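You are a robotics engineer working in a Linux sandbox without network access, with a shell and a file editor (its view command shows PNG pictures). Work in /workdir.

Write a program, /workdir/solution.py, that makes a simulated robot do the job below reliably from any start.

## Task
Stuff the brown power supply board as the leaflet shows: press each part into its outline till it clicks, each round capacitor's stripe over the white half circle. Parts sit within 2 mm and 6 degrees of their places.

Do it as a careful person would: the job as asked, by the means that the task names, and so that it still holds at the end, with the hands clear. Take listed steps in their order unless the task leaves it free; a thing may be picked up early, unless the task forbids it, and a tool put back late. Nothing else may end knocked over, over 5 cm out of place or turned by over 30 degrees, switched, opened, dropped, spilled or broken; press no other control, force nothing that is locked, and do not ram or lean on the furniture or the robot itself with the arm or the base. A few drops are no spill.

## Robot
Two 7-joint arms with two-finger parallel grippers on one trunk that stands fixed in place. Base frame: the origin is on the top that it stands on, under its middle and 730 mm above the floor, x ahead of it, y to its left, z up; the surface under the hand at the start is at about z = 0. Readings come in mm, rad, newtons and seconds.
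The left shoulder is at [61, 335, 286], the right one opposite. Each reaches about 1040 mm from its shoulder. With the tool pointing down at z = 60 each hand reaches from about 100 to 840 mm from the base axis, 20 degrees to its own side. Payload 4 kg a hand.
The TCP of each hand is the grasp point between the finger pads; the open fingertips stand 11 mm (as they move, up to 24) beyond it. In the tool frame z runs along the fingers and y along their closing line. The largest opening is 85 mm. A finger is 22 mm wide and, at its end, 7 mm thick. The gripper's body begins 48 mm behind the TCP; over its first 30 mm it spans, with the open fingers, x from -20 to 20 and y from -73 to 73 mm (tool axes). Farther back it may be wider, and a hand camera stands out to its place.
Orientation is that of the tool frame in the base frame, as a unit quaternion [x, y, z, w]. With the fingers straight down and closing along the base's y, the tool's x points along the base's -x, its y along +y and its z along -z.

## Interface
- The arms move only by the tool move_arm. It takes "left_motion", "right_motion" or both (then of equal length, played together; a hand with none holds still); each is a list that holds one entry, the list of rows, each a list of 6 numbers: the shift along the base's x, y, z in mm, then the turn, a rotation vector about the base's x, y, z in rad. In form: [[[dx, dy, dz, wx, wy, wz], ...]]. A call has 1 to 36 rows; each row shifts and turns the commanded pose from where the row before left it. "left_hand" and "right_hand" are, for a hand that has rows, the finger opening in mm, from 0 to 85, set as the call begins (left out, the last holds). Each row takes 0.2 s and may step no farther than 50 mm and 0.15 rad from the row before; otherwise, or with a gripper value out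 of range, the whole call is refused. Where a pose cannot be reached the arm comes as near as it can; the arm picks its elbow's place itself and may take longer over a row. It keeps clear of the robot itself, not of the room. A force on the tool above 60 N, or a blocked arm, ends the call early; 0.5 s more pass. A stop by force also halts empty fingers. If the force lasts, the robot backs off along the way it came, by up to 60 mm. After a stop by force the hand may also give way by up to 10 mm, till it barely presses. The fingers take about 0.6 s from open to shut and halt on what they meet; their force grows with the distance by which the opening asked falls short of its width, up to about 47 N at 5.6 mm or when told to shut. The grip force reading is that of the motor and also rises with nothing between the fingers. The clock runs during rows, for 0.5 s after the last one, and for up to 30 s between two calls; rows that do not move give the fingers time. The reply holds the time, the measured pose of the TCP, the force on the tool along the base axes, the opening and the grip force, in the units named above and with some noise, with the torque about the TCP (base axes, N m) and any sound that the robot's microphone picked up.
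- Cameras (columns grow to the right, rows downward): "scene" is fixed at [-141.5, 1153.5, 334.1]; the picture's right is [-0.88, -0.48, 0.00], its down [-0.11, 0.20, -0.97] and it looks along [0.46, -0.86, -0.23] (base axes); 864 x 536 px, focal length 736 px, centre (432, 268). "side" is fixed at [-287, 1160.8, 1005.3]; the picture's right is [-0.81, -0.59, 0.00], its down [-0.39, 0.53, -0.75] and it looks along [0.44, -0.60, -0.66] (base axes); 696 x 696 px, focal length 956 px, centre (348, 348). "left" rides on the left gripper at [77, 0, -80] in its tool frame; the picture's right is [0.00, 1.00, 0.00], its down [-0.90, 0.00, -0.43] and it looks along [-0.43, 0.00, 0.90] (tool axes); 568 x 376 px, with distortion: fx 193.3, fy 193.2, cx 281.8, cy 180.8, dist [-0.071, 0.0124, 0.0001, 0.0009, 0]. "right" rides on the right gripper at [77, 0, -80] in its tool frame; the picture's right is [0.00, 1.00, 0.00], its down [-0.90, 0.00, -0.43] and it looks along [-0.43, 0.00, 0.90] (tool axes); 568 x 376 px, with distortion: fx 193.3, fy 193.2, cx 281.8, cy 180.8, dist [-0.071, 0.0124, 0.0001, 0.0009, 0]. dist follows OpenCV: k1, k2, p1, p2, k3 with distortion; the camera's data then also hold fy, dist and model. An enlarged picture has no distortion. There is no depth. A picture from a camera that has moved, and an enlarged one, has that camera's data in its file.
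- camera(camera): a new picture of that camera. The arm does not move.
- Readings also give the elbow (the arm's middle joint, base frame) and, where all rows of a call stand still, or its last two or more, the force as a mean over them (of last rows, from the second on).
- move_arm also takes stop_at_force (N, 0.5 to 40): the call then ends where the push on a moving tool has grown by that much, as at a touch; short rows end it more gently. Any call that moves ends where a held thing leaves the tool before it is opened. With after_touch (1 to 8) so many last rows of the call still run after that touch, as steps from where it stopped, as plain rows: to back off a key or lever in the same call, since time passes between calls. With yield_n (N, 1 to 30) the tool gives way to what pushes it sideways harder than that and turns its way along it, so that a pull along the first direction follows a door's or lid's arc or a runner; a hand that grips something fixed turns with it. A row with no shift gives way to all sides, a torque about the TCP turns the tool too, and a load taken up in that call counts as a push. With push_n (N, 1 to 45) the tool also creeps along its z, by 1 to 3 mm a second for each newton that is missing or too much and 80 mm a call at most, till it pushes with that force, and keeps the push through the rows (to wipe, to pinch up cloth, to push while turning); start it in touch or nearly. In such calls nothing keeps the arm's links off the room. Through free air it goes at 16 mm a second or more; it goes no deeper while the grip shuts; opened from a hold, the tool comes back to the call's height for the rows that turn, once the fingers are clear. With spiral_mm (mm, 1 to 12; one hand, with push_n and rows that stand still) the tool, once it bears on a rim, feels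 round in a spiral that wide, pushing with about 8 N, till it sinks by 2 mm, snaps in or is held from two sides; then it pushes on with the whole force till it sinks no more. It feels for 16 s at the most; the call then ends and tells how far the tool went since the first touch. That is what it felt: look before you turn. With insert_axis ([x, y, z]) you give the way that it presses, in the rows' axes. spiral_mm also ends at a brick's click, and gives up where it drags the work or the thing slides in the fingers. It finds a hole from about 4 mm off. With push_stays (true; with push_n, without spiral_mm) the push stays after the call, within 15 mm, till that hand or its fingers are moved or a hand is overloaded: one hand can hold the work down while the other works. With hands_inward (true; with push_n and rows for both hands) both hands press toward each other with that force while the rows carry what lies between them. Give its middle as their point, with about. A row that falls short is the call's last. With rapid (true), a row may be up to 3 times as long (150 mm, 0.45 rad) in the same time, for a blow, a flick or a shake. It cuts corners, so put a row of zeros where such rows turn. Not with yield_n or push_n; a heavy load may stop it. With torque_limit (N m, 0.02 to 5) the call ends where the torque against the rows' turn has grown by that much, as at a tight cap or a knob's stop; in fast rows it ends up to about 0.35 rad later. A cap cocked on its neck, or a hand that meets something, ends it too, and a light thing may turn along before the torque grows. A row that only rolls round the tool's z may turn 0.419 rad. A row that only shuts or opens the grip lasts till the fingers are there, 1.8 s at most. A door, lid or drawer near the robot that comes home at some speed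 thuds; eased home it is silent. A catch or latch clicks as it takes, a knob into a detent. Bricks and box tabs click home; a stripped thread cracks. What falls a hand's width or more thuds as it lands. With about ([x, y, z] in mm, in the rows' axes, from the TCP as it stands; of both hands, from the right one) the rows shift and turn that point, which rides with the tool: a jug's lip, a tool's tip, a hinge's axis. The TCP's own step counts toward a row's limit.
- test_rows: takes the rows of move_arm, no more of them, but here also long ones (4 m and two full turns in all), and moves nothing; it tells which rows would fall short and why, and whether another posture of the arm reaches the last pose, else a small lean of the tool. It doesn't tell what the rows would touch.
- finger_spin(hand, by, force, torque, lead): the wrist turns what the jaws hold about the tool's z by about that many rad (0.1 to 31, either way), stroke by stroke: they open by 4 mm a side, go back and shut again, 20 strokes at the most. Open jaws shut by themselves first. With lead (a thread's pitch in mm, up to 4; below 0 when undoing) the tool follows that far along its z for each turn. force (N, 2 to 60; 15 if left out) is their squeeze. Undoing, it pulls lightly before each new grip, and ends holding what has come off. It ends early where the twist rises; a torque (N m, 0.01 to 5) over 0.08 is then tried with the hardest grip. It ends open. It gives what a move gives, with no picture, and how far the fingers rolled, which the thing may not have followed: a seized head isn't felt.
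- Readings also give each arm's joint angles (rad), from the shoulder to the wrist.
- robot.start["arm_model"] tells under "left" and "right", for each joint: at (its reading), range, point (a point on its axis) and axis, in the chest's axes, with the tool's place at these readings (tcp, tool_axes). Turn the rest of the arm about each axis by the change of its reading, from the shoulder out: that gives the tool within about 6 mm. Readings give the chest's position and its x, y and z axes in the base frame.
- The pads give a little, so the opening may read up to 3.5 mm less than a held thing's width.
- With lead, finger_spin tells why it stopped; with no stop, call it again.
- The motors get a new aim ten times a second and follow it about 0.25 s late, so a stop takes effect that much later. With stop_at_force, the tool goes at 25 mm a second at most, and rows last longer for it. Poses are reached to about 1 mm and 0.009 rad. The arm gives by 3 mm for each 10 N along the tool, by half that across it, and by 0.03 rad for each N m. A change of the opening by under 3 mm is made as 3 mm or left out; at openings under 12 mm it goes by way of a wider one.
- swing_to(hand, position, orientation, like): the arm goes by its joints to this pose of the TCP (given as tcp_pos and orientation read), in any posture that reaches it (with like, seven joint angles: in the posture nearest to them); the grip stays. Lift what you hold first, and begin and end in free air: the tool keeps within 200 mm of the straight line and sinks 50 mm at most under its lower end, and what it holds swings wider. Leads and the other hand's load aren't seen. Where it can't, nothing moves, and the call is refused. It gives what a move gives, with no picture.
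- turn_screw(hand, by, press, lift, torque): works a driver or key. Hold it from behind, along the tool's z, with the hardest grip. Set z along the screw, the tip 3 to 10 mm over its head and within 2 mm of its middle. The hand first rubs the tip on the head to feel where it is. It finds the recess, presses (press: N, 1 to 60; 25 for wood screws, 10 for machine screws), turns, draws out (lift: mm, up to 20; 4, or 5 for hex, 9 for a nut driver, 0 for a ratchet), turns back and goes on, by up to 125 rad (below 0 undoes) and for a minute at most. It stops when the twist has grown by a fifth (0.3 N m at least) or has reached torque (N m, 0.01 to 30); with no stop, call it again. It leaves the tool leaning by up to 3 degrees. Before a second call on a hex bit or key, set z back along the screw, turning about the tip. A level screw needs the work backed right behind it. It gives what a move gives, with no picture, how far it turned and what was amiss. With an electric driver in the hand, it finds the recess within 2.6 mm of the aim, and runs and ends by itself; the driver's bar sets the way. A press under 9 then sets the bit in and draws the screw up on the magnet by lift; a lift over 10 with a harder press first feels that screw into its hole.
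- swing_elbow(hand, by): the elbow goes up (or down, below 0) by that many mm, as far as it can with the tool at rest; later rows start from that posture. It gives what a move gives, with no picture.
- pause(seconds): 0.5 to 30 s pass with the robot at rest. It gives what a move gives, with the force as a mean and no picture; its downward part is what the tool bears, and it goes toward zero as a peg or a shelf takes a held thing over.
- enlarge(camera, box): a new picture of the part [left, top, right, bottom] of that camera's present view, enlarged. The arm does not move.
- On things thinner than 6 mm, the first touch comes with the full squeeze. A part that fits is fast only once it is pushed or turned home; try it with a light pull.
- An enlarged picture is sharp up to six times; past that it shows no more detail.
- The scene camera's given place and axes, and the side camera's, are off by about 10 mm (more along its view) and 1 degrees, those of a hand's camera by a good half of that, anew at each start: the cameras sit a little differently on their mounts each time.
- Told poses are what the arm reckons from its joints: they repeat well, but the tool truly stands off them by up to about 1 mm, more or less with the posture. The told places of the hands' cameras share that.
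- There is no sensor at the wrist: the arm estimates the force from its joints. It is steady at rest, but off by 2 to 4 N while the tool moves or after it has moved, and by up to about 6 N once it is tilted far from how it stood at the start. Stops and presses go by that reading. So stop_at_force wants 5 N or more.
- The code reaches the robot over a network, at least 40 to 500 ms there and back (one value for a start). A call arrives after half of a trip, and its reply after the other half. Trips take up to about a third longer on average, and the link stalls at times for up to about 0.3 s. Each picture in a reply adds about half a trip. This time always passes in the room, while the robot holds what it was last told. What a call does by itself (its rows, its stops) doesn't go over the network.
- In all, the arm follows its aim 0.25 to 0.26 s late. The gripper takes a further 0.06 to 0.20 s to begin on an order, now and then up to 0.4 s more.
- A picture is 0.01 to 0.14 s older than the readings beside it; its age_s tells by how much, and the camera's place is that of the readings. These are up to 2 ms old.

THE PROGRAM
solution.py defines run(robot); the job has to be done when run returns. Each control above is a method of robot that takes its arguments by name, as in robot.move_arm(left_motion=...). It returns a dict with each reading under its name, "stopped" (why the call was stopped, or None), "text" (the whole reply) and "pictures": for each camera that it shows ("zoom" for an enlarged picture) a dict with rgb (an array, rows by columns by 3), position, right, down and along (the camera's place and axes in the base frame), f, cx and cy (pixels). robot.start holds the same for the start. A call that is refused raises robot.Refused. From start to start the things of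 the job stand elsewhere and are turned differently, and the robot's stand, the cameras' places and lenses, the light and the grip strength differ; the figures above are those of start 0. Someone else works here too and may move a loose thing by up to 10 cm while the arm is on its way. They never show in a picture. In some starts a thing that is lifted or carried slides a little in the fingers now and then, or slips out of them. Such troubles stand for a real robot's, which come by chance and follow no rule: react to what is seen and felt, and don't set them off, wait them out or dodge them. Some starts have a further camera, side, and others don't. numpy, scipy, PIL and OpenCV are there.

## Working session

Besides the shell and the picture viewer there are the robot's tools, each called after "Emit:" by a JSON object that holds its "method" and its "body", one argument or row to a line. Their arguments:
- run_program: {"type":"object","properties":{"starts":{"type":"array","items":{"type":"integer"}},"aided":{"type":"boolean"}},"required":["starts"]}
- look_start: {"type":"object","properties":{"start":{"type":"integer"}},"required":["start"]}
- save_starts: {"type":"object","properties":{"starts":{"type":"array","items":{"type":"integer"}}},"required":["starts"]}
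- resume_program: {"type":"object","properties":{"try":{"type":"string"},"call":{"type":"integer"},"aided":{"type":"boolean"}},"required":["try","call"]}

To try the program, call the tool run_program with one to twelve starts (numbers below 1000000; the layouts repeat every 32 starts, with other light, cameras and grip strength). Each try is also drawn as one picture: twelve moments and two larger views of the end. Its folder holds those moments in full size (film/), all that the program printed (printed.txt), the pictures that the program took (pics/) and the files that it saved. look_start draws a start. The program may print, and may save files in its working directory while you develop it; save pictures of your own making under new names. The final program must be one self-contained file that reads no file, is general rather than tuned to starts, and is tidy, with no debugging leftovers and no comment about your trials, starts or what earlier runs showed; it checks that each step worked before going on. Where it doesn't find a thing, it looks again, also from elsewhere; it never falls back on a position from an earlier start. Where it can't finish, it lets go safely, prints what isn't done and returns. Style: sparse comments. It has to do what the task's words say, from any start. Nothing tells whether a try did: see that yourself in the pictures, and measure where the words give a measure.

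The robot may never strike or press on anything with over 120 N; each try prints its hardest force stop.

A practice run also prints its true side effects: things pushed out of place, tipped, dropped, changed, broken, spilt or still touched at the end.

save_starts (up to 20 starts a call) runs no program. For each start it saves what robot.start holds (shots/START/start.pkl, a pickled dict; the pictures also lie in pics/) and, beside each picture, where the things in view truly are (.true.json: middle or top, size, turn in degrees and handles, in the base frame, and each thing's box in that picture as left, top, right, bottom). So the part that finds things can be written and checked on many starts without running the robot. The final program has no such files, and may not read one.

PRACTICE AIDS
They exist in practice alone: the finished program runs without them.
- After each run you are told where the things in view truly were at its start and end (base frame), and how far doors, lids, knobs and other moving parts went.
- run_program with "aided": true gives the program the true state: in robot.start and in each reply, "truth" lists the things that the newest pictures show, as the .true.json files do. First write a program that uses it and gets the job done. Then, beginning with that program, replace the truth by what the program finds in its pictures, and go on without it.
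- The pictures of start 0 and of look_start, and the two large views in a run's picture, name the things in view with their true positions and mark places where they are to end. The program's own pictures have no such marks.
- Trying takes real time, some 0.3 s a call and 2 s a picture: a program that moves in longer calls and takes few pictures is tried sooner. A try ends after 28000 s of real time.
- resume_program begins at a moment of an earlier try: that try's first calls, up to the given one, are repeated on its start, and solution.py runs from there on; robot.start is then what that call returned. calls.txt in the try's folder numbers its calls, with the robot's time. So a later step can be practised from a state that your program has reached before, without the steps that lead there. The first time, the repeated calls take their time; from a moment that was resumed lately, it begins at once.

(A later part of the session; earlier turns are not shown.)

```bash
cd /workdir && cat src/d_rig.py src/e_board.py
```

```text
# The robot

MOUNT = aimed([-0.4305, 0, 0.9026], [-0.9026, 0, -0.4305], [77, 0, -80])
HAND_BALLS = np.array([(0, 0, 6, 24), (0, 22, -28, 28), (0, -22, -28, 28), (0, 42, -70, 33), (0, -42, -70, 33),
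                       (0, 0, -115, 44), (81, 0, -98, 28), (-45, 0, -100, 27), (58, 24, -154, 32),
                       (58, -24, -154, 32)], float)
ARM_RADII = np.r_[np.full(7, 56), np.full(6, 48), np.full(4, 45)]
FRAME_SOLIDS = [Solid(46, 46, (0, 80), radius=46), Solid((-135, 68), 30, (76, 103)),
                Solid(17, 17, (0, 900), shift(-12, 0, 90) @ turn(Y, -14)),
                Solid(49, 49, (0, 230), shift(60, 330), 49), Solid(49, 49, (0, 230), shift(60, -330), 49)]
KEEP_OFF = FRAME_SOLIDS + [FRAME_SOLIDS[2].moved(np.eye(4), 26)]
SWIVELS = np.array([0, 0.35, -0.35, 0.75, -0.75])


def fingertip(opening):
    return np.sqrt(57.5 ** 2 - (37 - (85.4 - opening) / 2) ** 2) - 33


def finger_solids(opening):
    tip, h = fingertip(opening), opening / 2
    return [Solid(x, (side * (h + near), side * (h + far)), (tip - top, tip - end))
            for x, near, far, top, end in [(11, 0, 7, 38, 0), (8, 7, 13.5, 40, 6), (14, 0, 33, 55, 38)]
            for side in (1, -1)]


def hand_solids(opening):
    return finger_solids(opening) + [
        Solid(19, opening / 2 + 41 - 0.1 * opening, (-55, fingertip(opening) - 55)),
        Solid(20, 62 + 0.14 * opening, (-100, -55)), Solid(39, 39, (-260, -100), radius=39),
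        Solid((62, 100), 17, (-116, -81)), Solid((36, 72), 10, (-126, -103)),
        Solid((-57, -33), 18, (-121, -81)), Solid((35, 81), 46, (-169, -139))]


class Rig:
    """Moves the arms clear of the room and of each other, and takes pictures."""

    def __init__(self, robot):
        self.robot, self.state, self.heard = robot, robot.start, ''
        self.chain = {h: Chain(robot.start['arm_model'][h], robot.start['chest position']) for h in HANDS}
        self.mount = {h: MOUNT for h in HANDS}
        self.lens = {h: robot.start['pictures'][h] for h in HANDS}
        self.white = {h: np.ones(3) for h in HANDS}
        self.room, self.load = [], {h: None for h in HANDS}
        self.rest = {h: self.chain[h].sign * [side * 0.75, 0.1, 0, 2.0, 0, 1.04, 0] for h, side in zip(HANDS, (1, -0.3))}

    def pose(self, hand):
        return frame(Rot.from_quat(self.state[hand + '_orientation']).as_matrix(), self.state[hand + '_tcp_pos'])

    def joints(self, hand):
        return np.array(self.state[hand + '_joint angles'])

    def force(self, hand):
        return np.array(self.state[hand + '_contact_force'])

    def opening(self, hand):
        return self.state[hand + '_grip_width']

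    def call(self, name, **arguments):
        self.state = getattr(self.robot, name)(**arguments)
        trace(name, arguments, self.state)
        self.heard += ''.join(line for line in self.state['text'].lower().splitlines() if 'heard' in line)
        return self.state['stopped']

    def rows(self, hand, rows, opening=None, **options):
        if opening is not None:
            options[hand + '_hand'] = float(np.clip(opening, 0, 85))
        return self.call('move_arm', **{hand + '_motion': [np.asarray(rows, float).tolist()]}, **options)

    def step(self, hand, by, pace=40, rest=1, **options):
        by = np.r_[by, np.zeros(6 - len(by))]
        count = int(min(36 - rest, max(1, np.ceil(norm(by[:3]) / pace), np.ceil(norm(by[3:]) / 0.12))))
        return self.rows(hand, [by / count] * count + [np.zeros(6)] * rest, **options)

    def line(self, hand, goal, pace=40, rest=1, **options):
        now = self.pose(hand)
        by = np.r_[goal[:3, 3] - now[:3, 3], rotvec(goal[:3, :3] @ now[:3, :3].T)]
        return self.step(hand, by, pace, rest, **options)

    def fingers(self, hand, opening, rest=4):
        return self.rows(hand, np.zeros((rest, 6)), opening)

    def balls(self, hand, Q):
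        T, P, _ = self.chain[hand].forward(Q)
        links = [P[:, a, None] + np.linspace(0, 1, n, endpoint=last)[:, None] * (P[:, b] - P[:, a])[:, None]
                 for a, b, n, last in [(1, 3, 7, False), (3, 5, 6, False), (5, 6, 4, True)]]
        load = self.load[hand]
        balls = np.vstack([HAND_BALLS, HAND_BALLS[0] if load is None else np.r_[load.middle, load.kind.reach]])
        return np.concatenate(links + [apply(T, balls[:, :3])], 1), np.r_[ARM_RADII, balls[:, 3]]

    def solids(self, hand):
        P = self.chain[hand].forward(self.joints(hand))[1][0]
        links = [Solid(r, r, (-r, norm(P[b] - P[a]) + r), aimed(P[b] - P[a], X + 0.3 * Y, P[a])) for a, b, r in [(1, 3, 52), (3, 5, 46)]]
        return links + [s.moved(self.pose(hand)) for s in hand_solids(self.opening(hand))]

    def gaps(self, hand, Q, other=None, at_work=False):
        """How far each posture keeps from the room, the robot and the other arm, by default in its rest."""
        P, r = self.balls(hand, Q)
        count = len(ARM_RADII) if at_work else None
        gap = np.minimum((clearance(self.room + KEEP_OFF, P[:, 2:count], 120) - r[2:count]).min(1),
                         (clearance(FRAME_SOLIDS, P[:, 13:], 120) - r[13:]).min(1))
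        gap = np.minimum(gap, (norm(P[:, :5, None] - P[:, None, 13:], axis=3) - r[:5, None] - r[13:]).min((1, 2)))
        beside, radii = self.balls(OTHER[hand], self.rest[OTHER[hand]] if other is None else other)
        return np.minimum(gap, (norm(P[:, :, None] - beside[0], axis=3) - r[:, None] - radii).min((1, 2)) - 10)

    def postures(self, hand, goals, margin=12, other=None, travel=1.0):
        """The best posture for each goal, and its cost, which is infinite where there is none."""
        chain, goals = self.chain[hand], np.reshape(goals, (-1, 4, 4))
        Q = chain.guesses(goals, SWIVELS)
        cost = 2.5 * np.abs(SWIVELS).repeat(2) + np.tile([0, 2.5], len(SWIVELS))
        cost = cost + travel * np.abs(Q - self.joints(hand)).max(2)
        edge = np.minimum(Q - chain.low, chain.high - Q)
        cost = cost + 6 * np.maximum(0.35 - edge, 0).sum(2) + 4 * np.maximum(0.3 - np.abs(Q[..., 5]), 0)
        i, j = np.nonzero(edge.min(2) > 0.03)
        fine = np.zeros(cost.shape, bool)
        if len(i):
            Q[i, j], ok = chain.solve(goals[i], Q[i, j], rounds=7)
            fine[i, j] = ok & (self.gaps(hand, Q[i, j], other) > margin)
        cost[~fine] = np.inf
        return Q[np.arange(len(Q)), cost.argmin(1)], cost.min(1)

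    def follow(self, hand, q, goal):
        """The postures on a straight line of the tool from a posture to a goal, or None if it can't follow it."""
        chain = self.chain[hand]
        begin = chain.forward(q)[0][0]
        far, angle = apart(begin, goal)
        path = [q]
        for T in between(begin, goal, np.linspace(0, 1, int(max(far / 30, angle / 10)) + 2)[1:]):
            q, ok = chain.solve(T, path[-1], margin=0.04, rounds=8)
            if not ok[0]:
                return None
            path.append(q[0])

    def route(self, hand, goal, margin=22):
        chain, start, other = self.chain[hand], self.joints(hand), self.joints(OTHER[hand])
        ends = np.array([start, goal])
        slack = np.minimum(self.gaps(hand, ends, other) - 4, margin)

        def free(a, b):
            Q = np.linspace(a, b, int(np.abs(a - b).max() / 0.05) + 3)
            away = np.abs(Q[:, None] - ends).max(2)
            return (self.gaps(hand, Q, other) > np.minimum((slack + 40 * away).min(1), margin)).all()

        if free(start, goal):
            return [goal]
        seeds = np.repeat([start, goal, ends.mean(0)], 4, 0)
        raised = chain.forward(seeds)[0]
        raised[:, :3, 3] += np.tile([(0, 0, 50), (0, 0, 130), (-60, 0, 220), (60, 0, 220)], (3, 1))
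        nodes = np.vstack([ends, chain.solve(raised, seeds)[0]])
        for spread in (0, 0.3, 0.6):
            more = nodes[RANDOM.integers(len(nodes), size=int(spread * 80))]
            more = np.clip(more + RANDOM.normal(0, spread, more.shape), chain.low + 0.1, chain.high - 0.1)
            nodes = np.vstack([nodes, more])
            nodes = nodes[(np.arange(len(nodes)) < 2) | (self.gaps(hand, nodes, other) > slack.min())]
            length, checked = norm(nodes[:, None] - nodes, axis=2) + 0.5, set()
            for _ in range(120):
                total, before = dijkstra(length, indices=0, return_predecessors=True)
                if np.isinf(total[1]):
                    break
                way = [1]
                while way[0]:
                    way.insert(0, before[way[0]])
                for edge in zip(way, way[1:]):
                    if edge not in checked and not free(*nodes[list(edge)]):
                        length[edge] = 0
                        break
                    checked.add(edge)
                else:
                    return list(nodes[way[1:]])
        return None

    def swing(self, hand, goal, depth=0):
        chain, start = self.chain[hand], self.joints(hand)
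        path = chain.forward(np.linspace(start, goal, 15))[0]
        P = path[:, :3, 3]
        wide = P[[0, -1], 2].min() - P[:, 2].min() > 25 or norm(P - np.linspace(P[0], P[-1], 15), axis=1).max() > 130
        if not wide or depth > 2:
            try:
                return self.call('swing_to', hand=hand, position=P[-1].tolist(), like=goal.tolist(),
                                 orientation=Rot.from_matrix(path[-1, :3, :3]).as_quat().tolist())
            except self.robot.Refused as refusal:
                debug('refused', hand, start, goal, refusal)
                if depth > 1:
                    return next(filter(None, (self.line(hand, T, rest=0) for T in path[2::4])), None)
        return self.swing(hand, (start + goal) / 2, depth + 1) or self.swing(hand, goal, depth + 1)

    def make_room(self, hand, Q):
        """Sends the other arm to its rest if it is empty and stands in the way of these postures."""
        other = OTHER[hand]
        if self.load[other] is None and (self.gaps(hand, Q, self.joints(other)) < np.minimum(self.gaps(hand, Q), 45) - 1).any():
            self.travel(other, self.rest[other], shove=False)

    def travel(self, hand, q, shove=True):
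        """Goes to a posture through free air."""
        goal = self.chain[hand].forward(q)[0][0]
        if np.abs(q - self.joints(hand)).max() < 0.02:
            return
        if shove:
            self.make_room(hand, np.linspace(self.joints(hand), q, 12)[2:])
        way, other = self.route(hand, q), OTHER[hand]
        if way is None and shove and self.load[other] is None:
            self.travel(other, self.rest[other], shove=False)
            way = self.route(hand, q)
        if way is None:
            debug('noway', hand, self.joints(hand).tolist(), q.round(3).tolist(), self.joints(other).tolist(), [self.load[h] is not None for h in HANDS])
            raise Trouble(f'the {hand} arm finds no free way')
        for posture in way:
            stopped = self.swing(hand, posture)
            if stopped:
                raise Trouble(f'the {hand} arm was stopped: {stopped}')
        far, angle = apart(self.pose(hand), goal)
        if far > 8 or angle > 3:
            raise Trouble(f'the {hand} arm fell short')

    def reach(self, hand, goals, extra=0):
        """Goes to the cheapest of some poses, and tells which."""
        Q, cost = self.postures(hand, goals)
        cost = cost + extra
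        best = np.argmin(cost)
        if np.isinf(cost[best]):
            raise Trouble(f'the {hand} arm does not reach there')
        self.travel(hand, Q[best])
        return best

    def viewpoints(self, hand, target, sights, distance, rolls=range(0, 360, 30)):
        """Tool poses from which the hand's camera looks at a point along given lines of sight."""
        sights = unit(np.reshape(sights, (-1, 3)))
        cameras = aimed(sights, X + 0.3 * Y, target - distance * sights)
        return (cameras[:, None] @ turn(Z, np.array(rolls)) @ turn(X, -14) @ inv(self.mount[hand])).reshape(-1, 4, 4)

    def picture(self, hand, box=None):
        reply = self.robot.camera(camera=hand) if box is None else self.robot.enlarge(camera=hand, box=box)
        data = reply['pictures'][hand if box is None else 'zoom']
        axes = Rot.from_matrix(np.stack([data['right'], data['down'], data['along']], 1)).as_matrix()
        tool = frame(axes @ MOUNT[:3, :3].T, self.pose(hand)[:3, 3])
        view = View(data['rgb'], data['f'], (data['cx'], data['cy']), tool @ self.mount[hand], data.get('dist'))
        view.hand, view.tool, view.white = hand, tool, self.white[hand]
        view.solids = self.solids(hand) + self.solids(OTHER[hand]) + FRAME_SOLIDS
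        record(view, reply)
        return view

    def close_ups(self, hand, P, zoom=6):
        """Enlarged pictures that together cover some points."""
        lens = self.lens[hand]
        wide = View(lens['rgb'], lens['f'], (lens['cx'], lens['cy']), self.pose(hand) @ self.mount[hand], lens.get('dist'))
        size = np.array(wide.rgb.shape[1::-1])
        pixels, half = np.clip(wide.pixels(P), 0, size), size / zoom / 2
        spans = []
        for low, high, h, limit in zip(pixels.min(0), pixels.max(0), half, size):
            count = int(np.ceil((high - low - 0.15 * h) / (1.85 * h)))
            middles = np.linspace(low + h, high - h, count) if count > 1 else [(low + high) / 2]
            spans.append(np.clip(middles, h, limit - h))
        return [self.picture(hand, [int(round(v)) for v in (*(m - half), *(m + half))]) for m in grid(*spans)]

    def glance(self, hand, place, reach):
        far = norm(place - apply(self.pose(hand), self.mount[hand][:3, 3]))
        return self.close_ups(hand, place[None], zoom=min(6, 0.85 * far / (reach + 10)))[0]


# The board, and the cameras' mounts as measured on its holes

BOARD_SIZE, BOARD_TOP = np.array([250, 170]), 30.3


def slant(bearings, tilts):
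    """Directions that lean from straight down, in degrees."""
    a, b = np.radians(grid(np.atleast_1d(bearings), np.atleast_1d(tilts))).T
    return np.stack([np.cos(a) * np.sin(b), np.sin(a) * np.sin(b), -np.cos(b)], 1)


def board_outline(view):
    xs, ys = np.arange(50, 700, 2.0), np.arange(-500, 900, 2.0)
    image, seen = view.flat(shift(z=BOARD_TOP), xs, ys)
    r, g, b = np.log(image + 8.0).transpose(2, 0, 1)
    mask = (seen & (r - g > 0.08) & (r - g < 0.65) & (g - b > 0.28)).astype('u1')
    mask = cv2.morphologyEx(mask, cv2.MORPH_CLOSE, np.ones((3, 3)))
    mask = cv2.drawContours(mask, cv2.findContours(mask, cv2.RETR_EXTERNAL, cv2.CHAIN_APPROX_SIMPLE)[0], -1, 1, -1)
    mask = cv2.morphologyEx(mask, cv2.MORPH_OPEN, cv2.getStructuringElement(cv2.MORPH_ELLIPSE, (29, 29)))
    for contour in cv2.findContours(mask, cv2.RETR_EXTERNAL, cv2.CHAIN_APPROX_SIMPLE)[0]:
        corners = cv2.boxPoints(cv2.minAreaRect(contour))[:, ::-1] * 2 + [xs[0], ys[0]]
        long, short = sorted(np.diff(corners[:3], axis=0), key=norm, reverse=True)
        if np.allclose([norm(long), norm(short)], BOARD_SIZE, rtol=0.13) and 4 * cv2.contourArea(contour) > 0.7 * BOARD_SIZE.prod():
            return aimed(Z, np.r_[short * np.sign(short[0]), 0], np.r_[corners.mean(0), BOARD_TOP])
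    return None


def dark_holes(view, board, step=0.25, half=8):
    """Where the picture shows dark dots in light rings, on the board's plane."""
    xs, ys = np.arange(-160, 160, step), np.arange(-120, 120, step)
    image, seen = view.flat(board, xs, ys)
    blue = image[..., 2].astype('f4')
    radius = norm(np.mgrid[-half:half + 1, -half:half + 1], axis=0) * step
    disc = radius < 1.8
    pattern = cv2.GaussianBlur((radius > 1.15).astype('f4'), (0, 0), 1.2)
    pattern, disc = (pattern - pattern[disc].mean()) * disc, (disc / disc.sum()).astype('f4')
    spread = np.sqrt(np.maximum(cv2.filter2D(blue ** 2, -1, disc) - cv2.filter2D(blue, -1, disc) ** 2, 0) + 20)
    match = cv2.filter2D(blue, -1, pattern / norm(pattern)) / spread * np.sqrt(disc.max())
    match *= cv2.erode(seen.astype('u1'), np.ones((21, 21)), borderValue=0)
    i, j = np.nonzero((match == cv2.dilate(match, np.ones((11, 11)))) & (match > 0.68))
    fine = [vertex(match[i - a, j - b], match[i, j], match[i + a, j + b]) for a, b in ((1, 0), (0, 1))]
    return np.c_[xs[i] + fine[0] * step, ys[j] + fine[1] * step]


def match_holes(view, board):
    """Pairs the board's holes with pixels."""
    dots = dark_holes(view, board)
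    best, guesses = (np.zeros((0, 3)), np.zeros((0, 2))), []
    if len(dots) < 8:
        return best
    for scale in np.arange(0.86, 1.15, 0.02):
        scaled = (dots - dots.mean(0)) * scale + dots.mean(0)
        shifts = (HOLES[:, None, :2] - scaled).reshape(-1, 2)
        shifts = shifts[norm(shifts, axis=1) < 45]
        votes = (norm(shifts[:, None] - shifts, axis=2) < 2.2).sum(1)
        guesses += [(votes[i], scaled + shifts[i]) for i in np.argsort(-votes)[:2]]
    for _, moved in sorted(guesses, key=lambda g: -g[0])[:6]:
        for tolerance in (2.4, 2.2, 1.8, 1.2, 0.8):
            gap = norm(moved[:, None] - HOLES[:, :2], axis=2)
            near, close = gap.argmin(1), gap.min(1) < tolerance
            if close.sum() < 8:
                break
            A = np.c_[dots, np.ones(len(dots))]
            moved = A @ np.linalg.lstsq(A[close], HOLES[near[close], :2], rcond=None)[0]
        if close.sum() >= max(8, len(best[0]) + 1):
            best = HOLES[near[close]], view.pixels(apply(board, np.c_[dots, np.zeros(len(dots))][close]))
    return best


def adjust(stations, board):
    """The mounts of the cameras and the pose of the board that best explain the holes seen."""
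    scale = np.r_[np.ones(3), np.full(3, 0.01)]
    start = frame(board[:3, :3], np.r_[board[:2, 3], BOARD_TOP])
    prior = np.r_[[12, 12, 12, 1.5, 1.5, 1.5] * 2, 30, 30, 0.4, 0.1, 0.1, 10, [0.3, 0.3, 0.3, 0.05, 0.05, 0.05] * len(stations)]

    def unpack(v):
        v = v.reshape(-1, 6) * scale
        return {h: nudged(MOUNT, v[i]) for i, h in enumerate(HANDS)}, nudged(start, v[2]), v[3:]

    def errors(v):
        mounts, board, offsets = unpack(v)
        out = [v / prior]
        for station, offset in zip(stations, offsets):
            for view, holes, pixels in station:
                view.pose = nudged(view.tool, offset) @ mounts[view.hand]
                miss = (view.pixels(apply(board, holes)) - pixels).ravel() / 0.35
                out.append(miss / (1 + miss ** 2 / 4) ** 0.25)
        return np.concatenate(out)

    result = least_squares(errors, np.zeros(len(prior)), max_nfev=12)
    debug('adjust', [sum(len(s[1]) for s in st) for st in stations], 'rms', np.sqrt(np.mean(result.fun[len(prior):] ** 2)) * 0.35, result.x[:18], np.abs(result.x[18:]).reshape(-1, 6).max(0))
    return unpack(result.x)[:2]


def find_board(rig):
    for hand, x, y in [('left', 340, 350), ('left', 340, 520), ('left', 340, 180), ('right', 340, 0), ('right', 340, -200)]:
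        rig.fingers(hand, 85, rest=1)
        rig.reach(hand, rig.viewpoints(hand, np.array([x, y, 0]), -Z, 430))
        board = board_outline(rig.picture(hand))
        if board is not None:
            return board
    raise Trouble('the board was not found')


def calibrate(rig, board):
    stations = []
    for hand in HANDS:
        rig.fingers(hand, 85, rest=1)
        patch = apply(board, grid([-115 if hand == 'left' else -30, 110], [-62, 62], [0]))
        poses = rig.viewpoints(hand, patch.mean(0), np.r_[[-Z], slant(range(0, 360, 45), [25, 42])], 260)
        poses = poses[poses[:, 2, 3] > 150]
        used, good = [], 0
        while good < 3:
            if len(used) > 7:
                raise Trouble(f'the {hand} camera does not make out the holes of the board')
            novelty = [np.minimum(norm(rotvec(poses[:, :3, :3] @ T[:3, :3].T), axis=1), 1.5)
                       + 2 * np.minimum(norm(poses[:, :3, 2] - T[:3, 2], axis=1), 0.6) for T in used]
            used.append(poses[rig.reach(hand, poses, -4 * np.min(novelty, 0) if used else 0)])
            rig.call('pause', seconds=0.5)
            views = rig.close_ups(hand, patch, zoom=4)
            if not stations:
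                board = max((board, board @ turn(Z, 180)), key=lambda B: sum(len(match_holes(v, B)[0]) for v in views))
            station = [(v, *match_holes(v, board)) for v in views]
            if sum(len(s[1]) for s in station) >= 14:
                stations.append([s for s in station if len(s[1])])
                good += 1
                if good != 2:
                    rig.mount, board = adjust(stations, board)
    return board
```

```bash
cd /workdir && cat src/f_bench.py src/g_scout.py
```

```text
# The bench and what lies on it

AREA = np.array([(-425, 580), (-340, 415)])
FIXTURE = [Solid(125, 85, (24, BOARD_TOP)), Solid(131, 91, (18, 24))]
FIXTURE += [Solid(10, y, (0, z), shift(x)) for x in (-100, 100) for y, z in [(86, 18), (106, 3)]]
FIXTURE += [Solid(4.5, 4.5, (0, 5.5), shift(x, y), 4.5) for x in (-100, 100) for y in (-97, 97)]
PAD_TOP, LEAFLET, LEAN = 13.0, np.array([420, 0, 300]), 29
SURE = 0.6
# The kinds that a clue may stand for.
CLUES = {'blue': ['relay'], 'red': ['red'], 'green': ['green'], 'teal': ['teal'], 'yellow': ['yellow', 'large'],
         'cream': ['long', 'short'], 'brown': ['brown'], 'copper': ['choke'], 'dark': ['black', 'choke', 'teal'],
         'any': ['sink', 'short', 'black', 'long']}


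class Part:
    def __init__(self, kind, pose, score=1.0):
        self.kind, self.pose, self.score = kind, pose, score
        self.middle = apply(pose, kind.middle)
        self.solids = [s.moved(pose) for s in kind.solids]
        self.moves, self.tried = 0, []

    def moved(self, T):
        return Part(self.kind, T @ self.pose, self.score)

    def apart(self, other):
        return norm(self.middle - other.middle), apart(self.pose, other.pose)[1]

    def overlaps(self, other):
        return min(self.solids[0].distance(other.middle), other.solids[0].distance(self.middle)) < 2.5


def lead(found):
    """By how much the best of some fits beats the best one that differs from it."""
    best = found[0]
    return best.score - max([p.score for p in found if best.kind.differ(best.pose, p.pose)] + [0])


def easel(foot, width, height):
    return [Solid(width / 2, (0, 20), (0, height), foot @ turn(X, -LEAN)), Solid(width / 2, (0, 0.66 * height), (0, 2), foot),
            Solid(width / 2 - 70, (0.35 * height, 0.66 * height), (0, 0.55 * height), foot)]


class Bench:
    """The fixed things round the board, the loose parts and the seated ones."""

    def __init__(self, board):
        self.board, self.plane = board, aimed(Z, board[:3, 1], np.r_[board[:2, 3], 0])
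        self.table = Solid(3000, 3000, (-100, 0))
        self.fixture = [s.moved(shift(z=board[2, 3] - BOARD_TOP) @ self.plane) for s in FIXTURE]
        self.bounds = [Solid(3000, (AREA[1, 1] + 5, 900), (0, 2000), self.plane), Solid((AREA[0, 1], 3000), (-120, 900), (0, 170), self.plane)]
        self.bounds += easel(self.plane @ shift(AREA[0, 1] + 540, 185), 1000, 320)
        self.leaflet = easel(self.plane @ shift(0, 150), 3000, 330)
        self.pads, self.loose, self.seated = [], [], []

    def fixed(self):
        return self.fixture + self.pads + self.leaflet + self.bounds

    def room(self):
        """What a travelling arm keeps clear of."""
        top = max([30] + [p.kind.high[2] for p in self.seated])
        return [Solid(3000, 3000, (-100, 42)), Solid(131, 91, (-30, top), self.board)] + self.leaflet + self.bounds

    def solids(self, without=()):
        return self.fixed() + [s for p in self.loose + self.seated if p not in without for s in p.solids]

    def ground(self, P):
        """The height of the table, pad or board under some points."""
        tops = self.fixture + self.pads
        return 200 - np.min([s.entry(P * [1, 1, 0] + 200 * Z, -Z * np.ones_like(P)) for s in tops + [self.table]], 0)

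    def settled(self, part):
        """The part set down on what it nearly touches."""
        P = apply(part.pose, part.kind.hull)
        drop = (P[:, 2] - self.ground(P)).min()
        return part.moved(shift(z=-drop * (abs(drop) < 1.6)))

    def seat(self, slot):
        return self.board @ shift(*slot[1:])

    def find_pads(self, views):
        xs, ys = (np.arange(*span, 1.5) for span in AREA)
        plane, votes = shift(z=PAD_TOP) @ self.plane, 0
        for view in views:
            image, seen = view.flat(plane, xs, ys)
            votes = votes + seen * (likeness(COLOURS['pink'], *hues(image, view.white)) - 0.4)
        mask = cv2.morphologyEx((votes > 0).astype('u1'), cv2.MORPH_OPEN, np.ones((15, 15)))
        self.pads = []
        for contour in cv2.findContours(mask, cv2.RETR_EXTERNAL, cv2.CHAIN_APPROX_SIMPLE)[0]:
            corners = apply(plane, np.c_[cv2.boxPoints(cv2.minAreaRect(contour))[:, ::-1] * 1.5 + AREA[:, 0], np.zeros(4)])
            long, short = sorted(np.diff(corners[:3], axis=0), key=norm, reverse=True)
            if norm(short) > 80:
                pose, x, y = aimed(Z, long, corners.mean(0) * [1, 1, 0]), norm(short) / 2, norm(long) / 2
                self.pads += [Solid(x, y, (0, PAD_TOP), pose), Solid(x + 2.5, y + 2.5, (0, 6), pose)]
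                debug('pad', apply(inv(self.plane), pose[:3, 3]), 2 * x, 2 * y, np.degrees(np.arccos(abs(unit(long)[0]))))

    def find_leaflet(self, views):
        """Places the leaflet behind the board where its outline is lighter inside than outside."""
        t = np.linspace(0.05, 0.95, 12)
        outline = np.vstack([grid([-0.5, 0.5], [0], t), grid(t - 0.5, [0], [0, 1])]) * LEAFLET
        outward = np.vstack([grid([-1, 1], [0], 0 * t), grid(0 * t, [0], [-1, 1])])
        images = [np.log(cv2.GaussianBlur(v.rgb.mean(2, dtype='f4'), (0, 0), 0.8) + 20) for v in views]
        tries = grid(np.arange(-80, 220, 10), np.arange(150, 250, 10), np.arange(-12, 13, 3))
        for band in (14, 10, 7, 5, 4, 3):
            feet = self.plane @ frame(None, tries * [1, 1, 0]) @ turn(Z, tries[:, 2])
            rims = [apply(feet @ turn(X, -LEAN), outline + d * outward) for d in (-band, band)]
            total = 0
            for view, image in zip(views, images):
                inner, outer = (sample(image, view.pixels(rim)) for rim in rims)
                total = total + (np.clip(inner - outer, -0.25, 0.25) * (inner * outer > 0)).mean(1)
            best = np.argsort(-total)[:10]
            self.leaflet = easel(feet[best[0]], *LEAFLET[::2])
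            last = tries[best[0]]
            tries = RANDOM.normal(tries[best].repeat(50, 0), np.multiply(band, [0.4, 0.4, 0.1]))
        debug('leaflet', last, total.max())

    def clues(self, view):
        """Places where a picture shows a part's colour, or anything at all ('any'): colour, strength and place."""
        eye, size = view.pose[:3, 3], np.array(view.rgb.shape[1::-1])
        way = view.pose[:3, :3] @ np.r_[(size / 2 - view.centre) / view.f, 1]
        shrink = max(1, view.f * abs(way[2]) / eye[2] / 1.3)
        image = cv2.resize(view.rgb, None, fx=1 / shrink, fy=1 / shrink, interpolation=cv2.INTER_AREA)
        uv = (np.dstack(np.indices(image.shape[:2])[::-1]) + 0.5) * shrink - 0.5
        rays = np.dstack([(uv - view.centre) / view.f, np.ones(uv.shape[:2])]) @ view.pose[:3, :3].T
        few, sight = rays[::2, ::2].copy(), eye + np.outer(np.linspace(0, -eye[2] / way[2], 8), way)
        # Table, board, pads, their dark rims, the fixture's feet, and what hides the bench.
        groups = [[self.table], self.fixture[:1], self.pads[::2], self.fixture[1:2] + self.pads[1::2], self.fixture[2:],
                  view.solids + self.leaflet + self.bounds + [p.solids[0] for p in self.seated]]
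        groups = [[s.entry(eye, few) for s in group if s.distance(sight).min() < 220] for group in groups]
        what = np.argmin([np.min(group + [np.full(few.shape[:2], 1e4)], 0) for group in groups], 0)
        what = cv2.resize(what.astype('u1'), image.shape[1::-1], interpolation=cv2.INTER_NEAREST)
        height = np.array([0, BOARD_TOP, PAD_TOP, 0, 0, 0])[what] + 11
        P = eye + rays * (height - eye[2])[..., None] / np.minimum(rays[..., 2:], -1e-3)
        local = apply(inv(self.plane), P)[..., :2]
        what[((local < AREA[:, 0]) | (local > AREA[:, 1])).any(2)] = 5

        def within(*kinds, margin=5):
            return cv2.erode(np.isin(what, kinds).astype('u1'), np.ones((margin, margin)))

        hue, saturation, brightness = hues(image, view.white)
        around = cv2.medianBlur(brightness.astype('u1'), 101) + 5.0
        colours, log = (hue, saturation, 130 * brightness / around), cv2.GaussianBlur(np.log(brightness + 20), (0, 0), 0.7)
        edges = np.hypot(cv2.Sobel(log, -1, 1, 0), cv2.Sobel(log, -1, 0, 1)) / 8
        edges -= cv2.morphologyEx(edges, cv2.MORPH_OPEN, np.ones((5, 5)))
        maps = {key: likeness(COLOURS[key], *colours) * within(0, 1, 2, 3, 4) for key in CLUES if key not in ('any', 'dark')}
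        maps['dark'] = likeness(COLOURS['dark'], hue, saturation, 170 * brightness / around) * within(0, 1, 2, 4)
        maps['any'] = np.clip(edges / 0.015 - 0.7, 0, 1) * within(0, margin=7) + likeness(COLOURS['metal'], *colours) * within(1, 2, margin=9) / 2
        found = []
        for key, evidence in maps.items():
            evidence = cv2.GaussianBlur(evidence.astype('f4'), (0, 0), 11 if key == 'any' else 7)
            evidence = evidence - cv2.blur(evidence, (71, 71))
            peaks = (evidence == cv2.dilate(evidence, np.ones((17, 17)))) & (evidence > 0.04)
            if key in ('yellow', 'cream', 'brown', 'copper', 'any'):
                evidence[what == 1] *= 0.5
            found += [(key, strength, place) for strength, place in zip(evidence[peaks], P[peaks])]
        return found

    def fit(self, views, kind, place, leaning=False):
        """The poses near a place that the pictures support best, the best first."""
        spread = 4 + 0.5 * kind.reach
        rough, fine = ([Chip(v, place, kind.reach + spread + 8, scale, self.solids()) for v in views] for scale in (2, 4.5))
        place, steps = np.r_[place[:2], self.ground(place)], np.linspace(-spread, spread, 2 * int(spread / 2.5) + 1)
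        if leaning:
            poses = frame(Rot.random(1500, RANDOM).as_matrix())
            poses = np.array([kind.rested(T, place * [1, 1, 0] + max(place[2] - 13, 0) * Z) for T in poses])
            shifts = grid(steps[::2], steps[::2], [0, 5, 10, 15])
        else:
            poses = shift(*place) @ (turn(Z, np.arange(0, 360, 12))[:, None] @ kind.rests).reshape(-1, 4, 4)
            shifts = grid(steps, steps, [0])
        poses, scores = sweep(kind, rough, poses, shifts, 2.0 if leaning else 1.1)
        for count, angle, step in [(40, 10, 2), (16, 5, 1.2)][not leaning:]:
            seeds = distinct(kind, poses, scores, count, 4)
            turns = RANDOM.normal(0, np.radians(angle), (12, 6)) * [0, 0, 0, 1, 1, 1] * (np.arange(12) > 0)[:, None]
            poses = np.vstack([nudged(T, turns, kind.middle) for T in seeds])
            poses, scores = sweep(kind, rough, poses, step * grid(*[(-1, 0, 1)] * 3), 0.6 * step)
        poses = np.array([refine(kind, rough, T, (1.5, 1, 0.7)) for T in distinct(kind, poses, scores, 10, 3)])
        found, around = [], self.fixed() + [self.table]
        for _ in range(3):
            before = found[0].score if found else -9
            for T in distinct(kind, poses, np.array([judge(kind, fine, T, 0.7) for T in poses]), 5, 1.5):
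                T = refine(kind, fine, T, (1, 0.7, 0.5, 0.35, 0.3))
                gap = clearance(around, apply(T, kind.faces[:, :3])).min()
                found.append(Part(kind, T, judge(kind, fine, T) - 0.08 * max(-2 - gap, 0)))
            found.sort(key=lambda p: -p.score)
            if found[0].score < before + 0.02:
                break
            poses = found[0].pose @ np.vstack([kind.twins, frame(None, 5 * np.r_[np.eye(3), -np.eye(3)])])
        return found

    def track(self, views, part, play, axes=np.eye(3), twins=False):
        """The poses near a part's expected one that the pictures support best, the best first."""
        kind, play, around = part.kind, np.array(play, float), self.solids([part])
        rough, fine = ([Chip(v, part.middle, kind.reach + 3 * play[:3].max() + 7, scale, around, SHADED) for v in views] for scale in (2, 5.5))
        turns = np.c_[np.zeros((60, 3)), np.radians(RANDOM.normal(0, 1.5 * play[3:], (60, 3))) @ axes.T]
        shifts = grid(*[np.arange(-int(2 * p), int(2 * p) + 1) * 1.4 for p in play[:3]]) @ axes.T
        poses = distinct(kind, *sweep(kind, rough, nudged(part.pose, turns, kind.middle), shifts, 1.0), 4, 2)

        def fitted(T, anchor, wide=1.0):
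            T = refine(kind, fine, T, (wide, 0.7, 0.5, 0.35, 0.3, 0.25, 0.25), anchor, play, axes)
            away = np.array([apply(T, kind.middle) - part.middle, np.degrees(rotvec(T[:3, :3] @ anchor[:3, :3].T))]) @ axes
            fit = Part(kind, T, judge(kind, fine, T) - 0.05 * max(norm(away.ravel() / play) - 1, 0))
            fit.offset = fine[-1].pose[:3, 3] - fine[-1].told[:3, 3]
            return fit

        found = [fitted(part.pose, part.pose, 0.7)] + [fitted(T, part.pose) for T in [part.pose, *poses]]
        if twins:
            best = max(found, key=lambda p: p.score).pose
            found += [fitted(T, T) for T in best @ kind.twins if kind.differ(T, best) or kind.round]
        return sorted(found, key=lambda p: -p.score)


# Finding the loose parts

SIGHTS = np.r_[[-Z], slant(range(0, 360, 30), [20, 38, 55, 75, 95])]
STRONG = {'blue': 0.2, 'red': 0.2, 'green': 0.2, 'teal': 0.2, 'yellow': 0.3, 'cream': 0.3, 'brown': 0.3, 'copper': 0.3,
          'dark': 0.35, 'any': 0.2}


class Scout:
    def __init__(self, rig, bench):
        self.rig, self.bench, self.barren = rig, bench, []

    def overview(self, place, hands=HANDS):
        """Enlarged pictures of the bench round a place, or none if no camera gets there."""
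        rig, sights = self.rig, np.r_[[-Z], slant(range(0, 360, 45), [10, 20])]
        hand = self.stand(hands, place, sights, 400, 12 * np.hypot(*sights.T[:2]))
        if hand is None:
            return []
        around = aimed(-Z, (rig.pose(hand) @ rig.mount[hand])[:3, 1], place)
        return rig.close_ups(hand, apply(around, grid([-225, 225], [-170, 170], [0])), zoom=4)

    def stand(self, hands, place, sights, distance, costs):
        """Brings the camera of an empty hand to a line of sight, and tells which."""
        rig, options = self.rig, []
        for hand in hands:
            if rig.load[hand] is None:
                holder = rig.joints(OTHER[hand]) if rig.load[OTHER[hand]] else None
                Q, cost = rig.postures(hand, rig.viewpoints(hand, place, sights, distance), other=holder, travel=0.7)
                cost = cost + np.repeat(costs, len(cost) // len(costs))
                for i in np.argsort(cost)[:min(12, np.isfinite(cost).sum())]:
                    gap = rig.gaps(hand, np.linspace(rig.joints(hand), Q[i], 10), holder).min()
                    options.append((cost[i] + 0.06 * max(10 - gap, 0), hand, Q[i]))
        for _, hand, q in sorted(options, key=lambda o: o[0])[:4]:
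            try:
                rig.travel(hand, q)
            except Trouble as trouble:
                debug('stand', trouble)
                continue
            rig.call('pause', seconds=0.5)
            return hand
        return None

    def stations(self):
        x, y = self.bench.board[:2, 3]
        return [('right', (190, y - 240)), ('right', (x + 220, y - 260)), ('right', (x + 220, y - 500)), ('right', (190, y - 490)),
                ('left', (210, y - 20)), ('left', (x + 190, y)), ('left', (x + 220, y + 270)), ('left', (190, y + 270))]

    def first_survey(self):
        rig, bench, tiles, wide = self.rig, self.bench, [], []
        rig.room = bench.room()
        _TAG[0] = 'survey'
        for hand, spot in self.stations():
            tiles += self.overview(np.r_[spot, 0], [hand])
            wide.append(rig.picture(hand))
        for hand in HANDS:
            mine = [v for v in tiles + wide if v.hand == hand]
            pixels = np.vstack([cv2.blur(v.rgb, (5, 5))[::8, ::8] for v in mine])
            _, saturation, brightness = hues(pixels, np.ones(3))
            grey = np.median(pixels[(saturation < 0.2) & (brightness > 70) & (brightness < 235)], 0)
            rig.white[hand] = grey / grey.mean()
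            for view in mine:
                view.white = rig.white[hand]
        bench.find_pads(tiles)
        bench.find_leaflet(wide)
        rig.room = bench.room()
        self.follow(tiles, 34, thorough=True)

    def look(self, place, reach, wish):
        """A close picture of a place, along a free line of sight; wish rates each of the SIGHTS."""
        rig = self.rig
        probes = place + 0.45 * reach * np.array([0 * Z, X, Y, -X, -Y])
        eyes = (place - 185 * SIGHTS)[:, None]
        near = self.bench.solids() + FRAME_SOLIDS + [s for h in HANDS if rig.load[h] for s in rig.solids(h)]
        near = [s.entry(eyes, unit(probes - eyes)) < 178 for s in near if 0 < s.distance(place) < 185]
        costs = 12 * (np.any(near + [np.zeros((len(SIGHTS), 5))], 0).mean(1) - wish)
        order = np.array([i for i in np.argsort(costs) if eyes[i, 0, 2] > 95])
        for some, distance in [(order[:7], 185), (order[7:20], 185), (order[:20], 250), (order[20:], 210)]:
            hand = self.stand(HANDS, place, SIGHTS[some], distance, costs[some])
            if hand:
                return rig.glance(hand, place, reach)
        raise Trouble('no camera gets a look at a part')

    def another_look(self, place, reach, views, wish=0):
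        """A look from a new side."""
        before = unit([place - v.pose[:3, 3] for v in views])
        return self.look(place, reach, wish + 1.5 * np.minimum(norm(SIGHTS[:, None] - before, axis=2).min(1), 0.75))

    def identify(self, views, keys, place):
        found = max((self.bench.fit(views, KINDS[key], place) for key in keys), key=lambda f: f[0].score)
        if found[0].score < 0.85:
            found = max([found] + [self.bench.fit(views, KINDS[key], place, leaning=True) for key in keys], key=lambda f: f[0].score)
        return found

    def inspect(self, keys, place):
        """Looks whether a part of some kinds lies at a place, and notes it."""
        bench, reach, steep = self.bench, max(KINDS[key].reach for key in keys) + 8, -0.5 * SIGHTS[:, 2]
        views = [self.look(place, reach, 4 * steep)]
        views.append(self.another_look(place, reach, views, steep))
        found = self.identify(views, keys, place)
        while found[0].score > 0.3 and (len(views) < 3 or len(views) < 4 and found[0].score > SURE and lead(found) < 0.05):
            views.append(self.another_look(found[0].middle, reach, views, steep + 0.8 * SIGHTS @ found[0].pose[:3, 2]))
            found = self.identify(views, keys, place)
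        part = bench.settled(found[0])
        debug('inspect', _TAG[0], keys, place, part.kind.label, 'score %.2f lead %.2f' % (part.score, lead(found)), len(views), part.middle, part.pose[2, :3], round(self.rig.state['time']))
        rivals = [p for p in bench.loose if p.overlaps(part)]
        if part.score < SURE or any(p.score > part.score for p in rivals) or any(p.overlaps(part) for p in bench.seated):
            return None
        bench.loose = [p for p in bench.loose if p not in rivals] + [part]
        return part

    def lacking(self):
        have = [p.kind for p in self.bench.loose + self.bench.seated]
        return [key for key in KINDS if have.count(KINDS[key]) < NEEDED[key]]

    def follow(self, tiles, most, thorough=False):
        """Inspects the clues in some pictures that may stand for a lacking part; if thorough, all strong ones as well."""
        bench, tried = self.bench, []

        def repeats(key, place, among):
            return sum(norm((place - p)[:2]) < 16 and k == key for k, p in among)

        clues = [(strength / STRONG[key] * 0.7 ** repeats(key, place, self.barren), key, place)
                 for view in tiles for key, strength, place in bench.clues(view)]
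        clues.sort(key=lambda c: (c[0] < 1, max(list(CLUES).index(c[1]), 6) * (c[0] >= 1), -c[0]))
        for rank, key, place in clues:
            lacking, keys = self.lacking(), CLUES[key]
            known = min([p.solids[0].distance(np.r_[place[:2], p.middle[2]]) for p in bench.loose + bench.seated] + [99]) < 7
            wanted = set(keys) & set(lacking) or rank >= 1 and (thorough or lacking)
            if known or not wanted or rank < 0.45 or repeats(key, place, tried) or len(tried) >= most:
                continue
            tried.append((key, place))
            _TAG[0] = 'clue %d %s %.2f %.1f %.1f %.1f' % (len(tried), key, rank, *place)
            try:
                if not self.inspect(keys + [k for k in lacking if k not in keys and len(lacking) < 3], place):
                    self.barren.append((key, place))
            except Trouble as trouble:
                debug('follow', trouble)
                continue

    def search(self, kind, near):
        """Looks for a part of a kind: round a place first, then all over the bench, each time from elsewhere."""
        stations = sorted([spot for _, spot in self.stations()], key=lambda spot: norm(spot - near[:2]))
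        for spots in [[near[:2]], stations[:3], stations[3:], stations, stations]:
            _TAG[0] = 'search'
            tiles = [v for spot in spots for v in self.overview(np.r_[spot + RANDOM.uniform(-40, 40, 2), 0])]
            self.follow(tiles, 3 + len(spots))
            if any(p.kind is kind for p in self.bench.loose):
                return
        raise Hopeless(f'a {kind.name} was not found')
```

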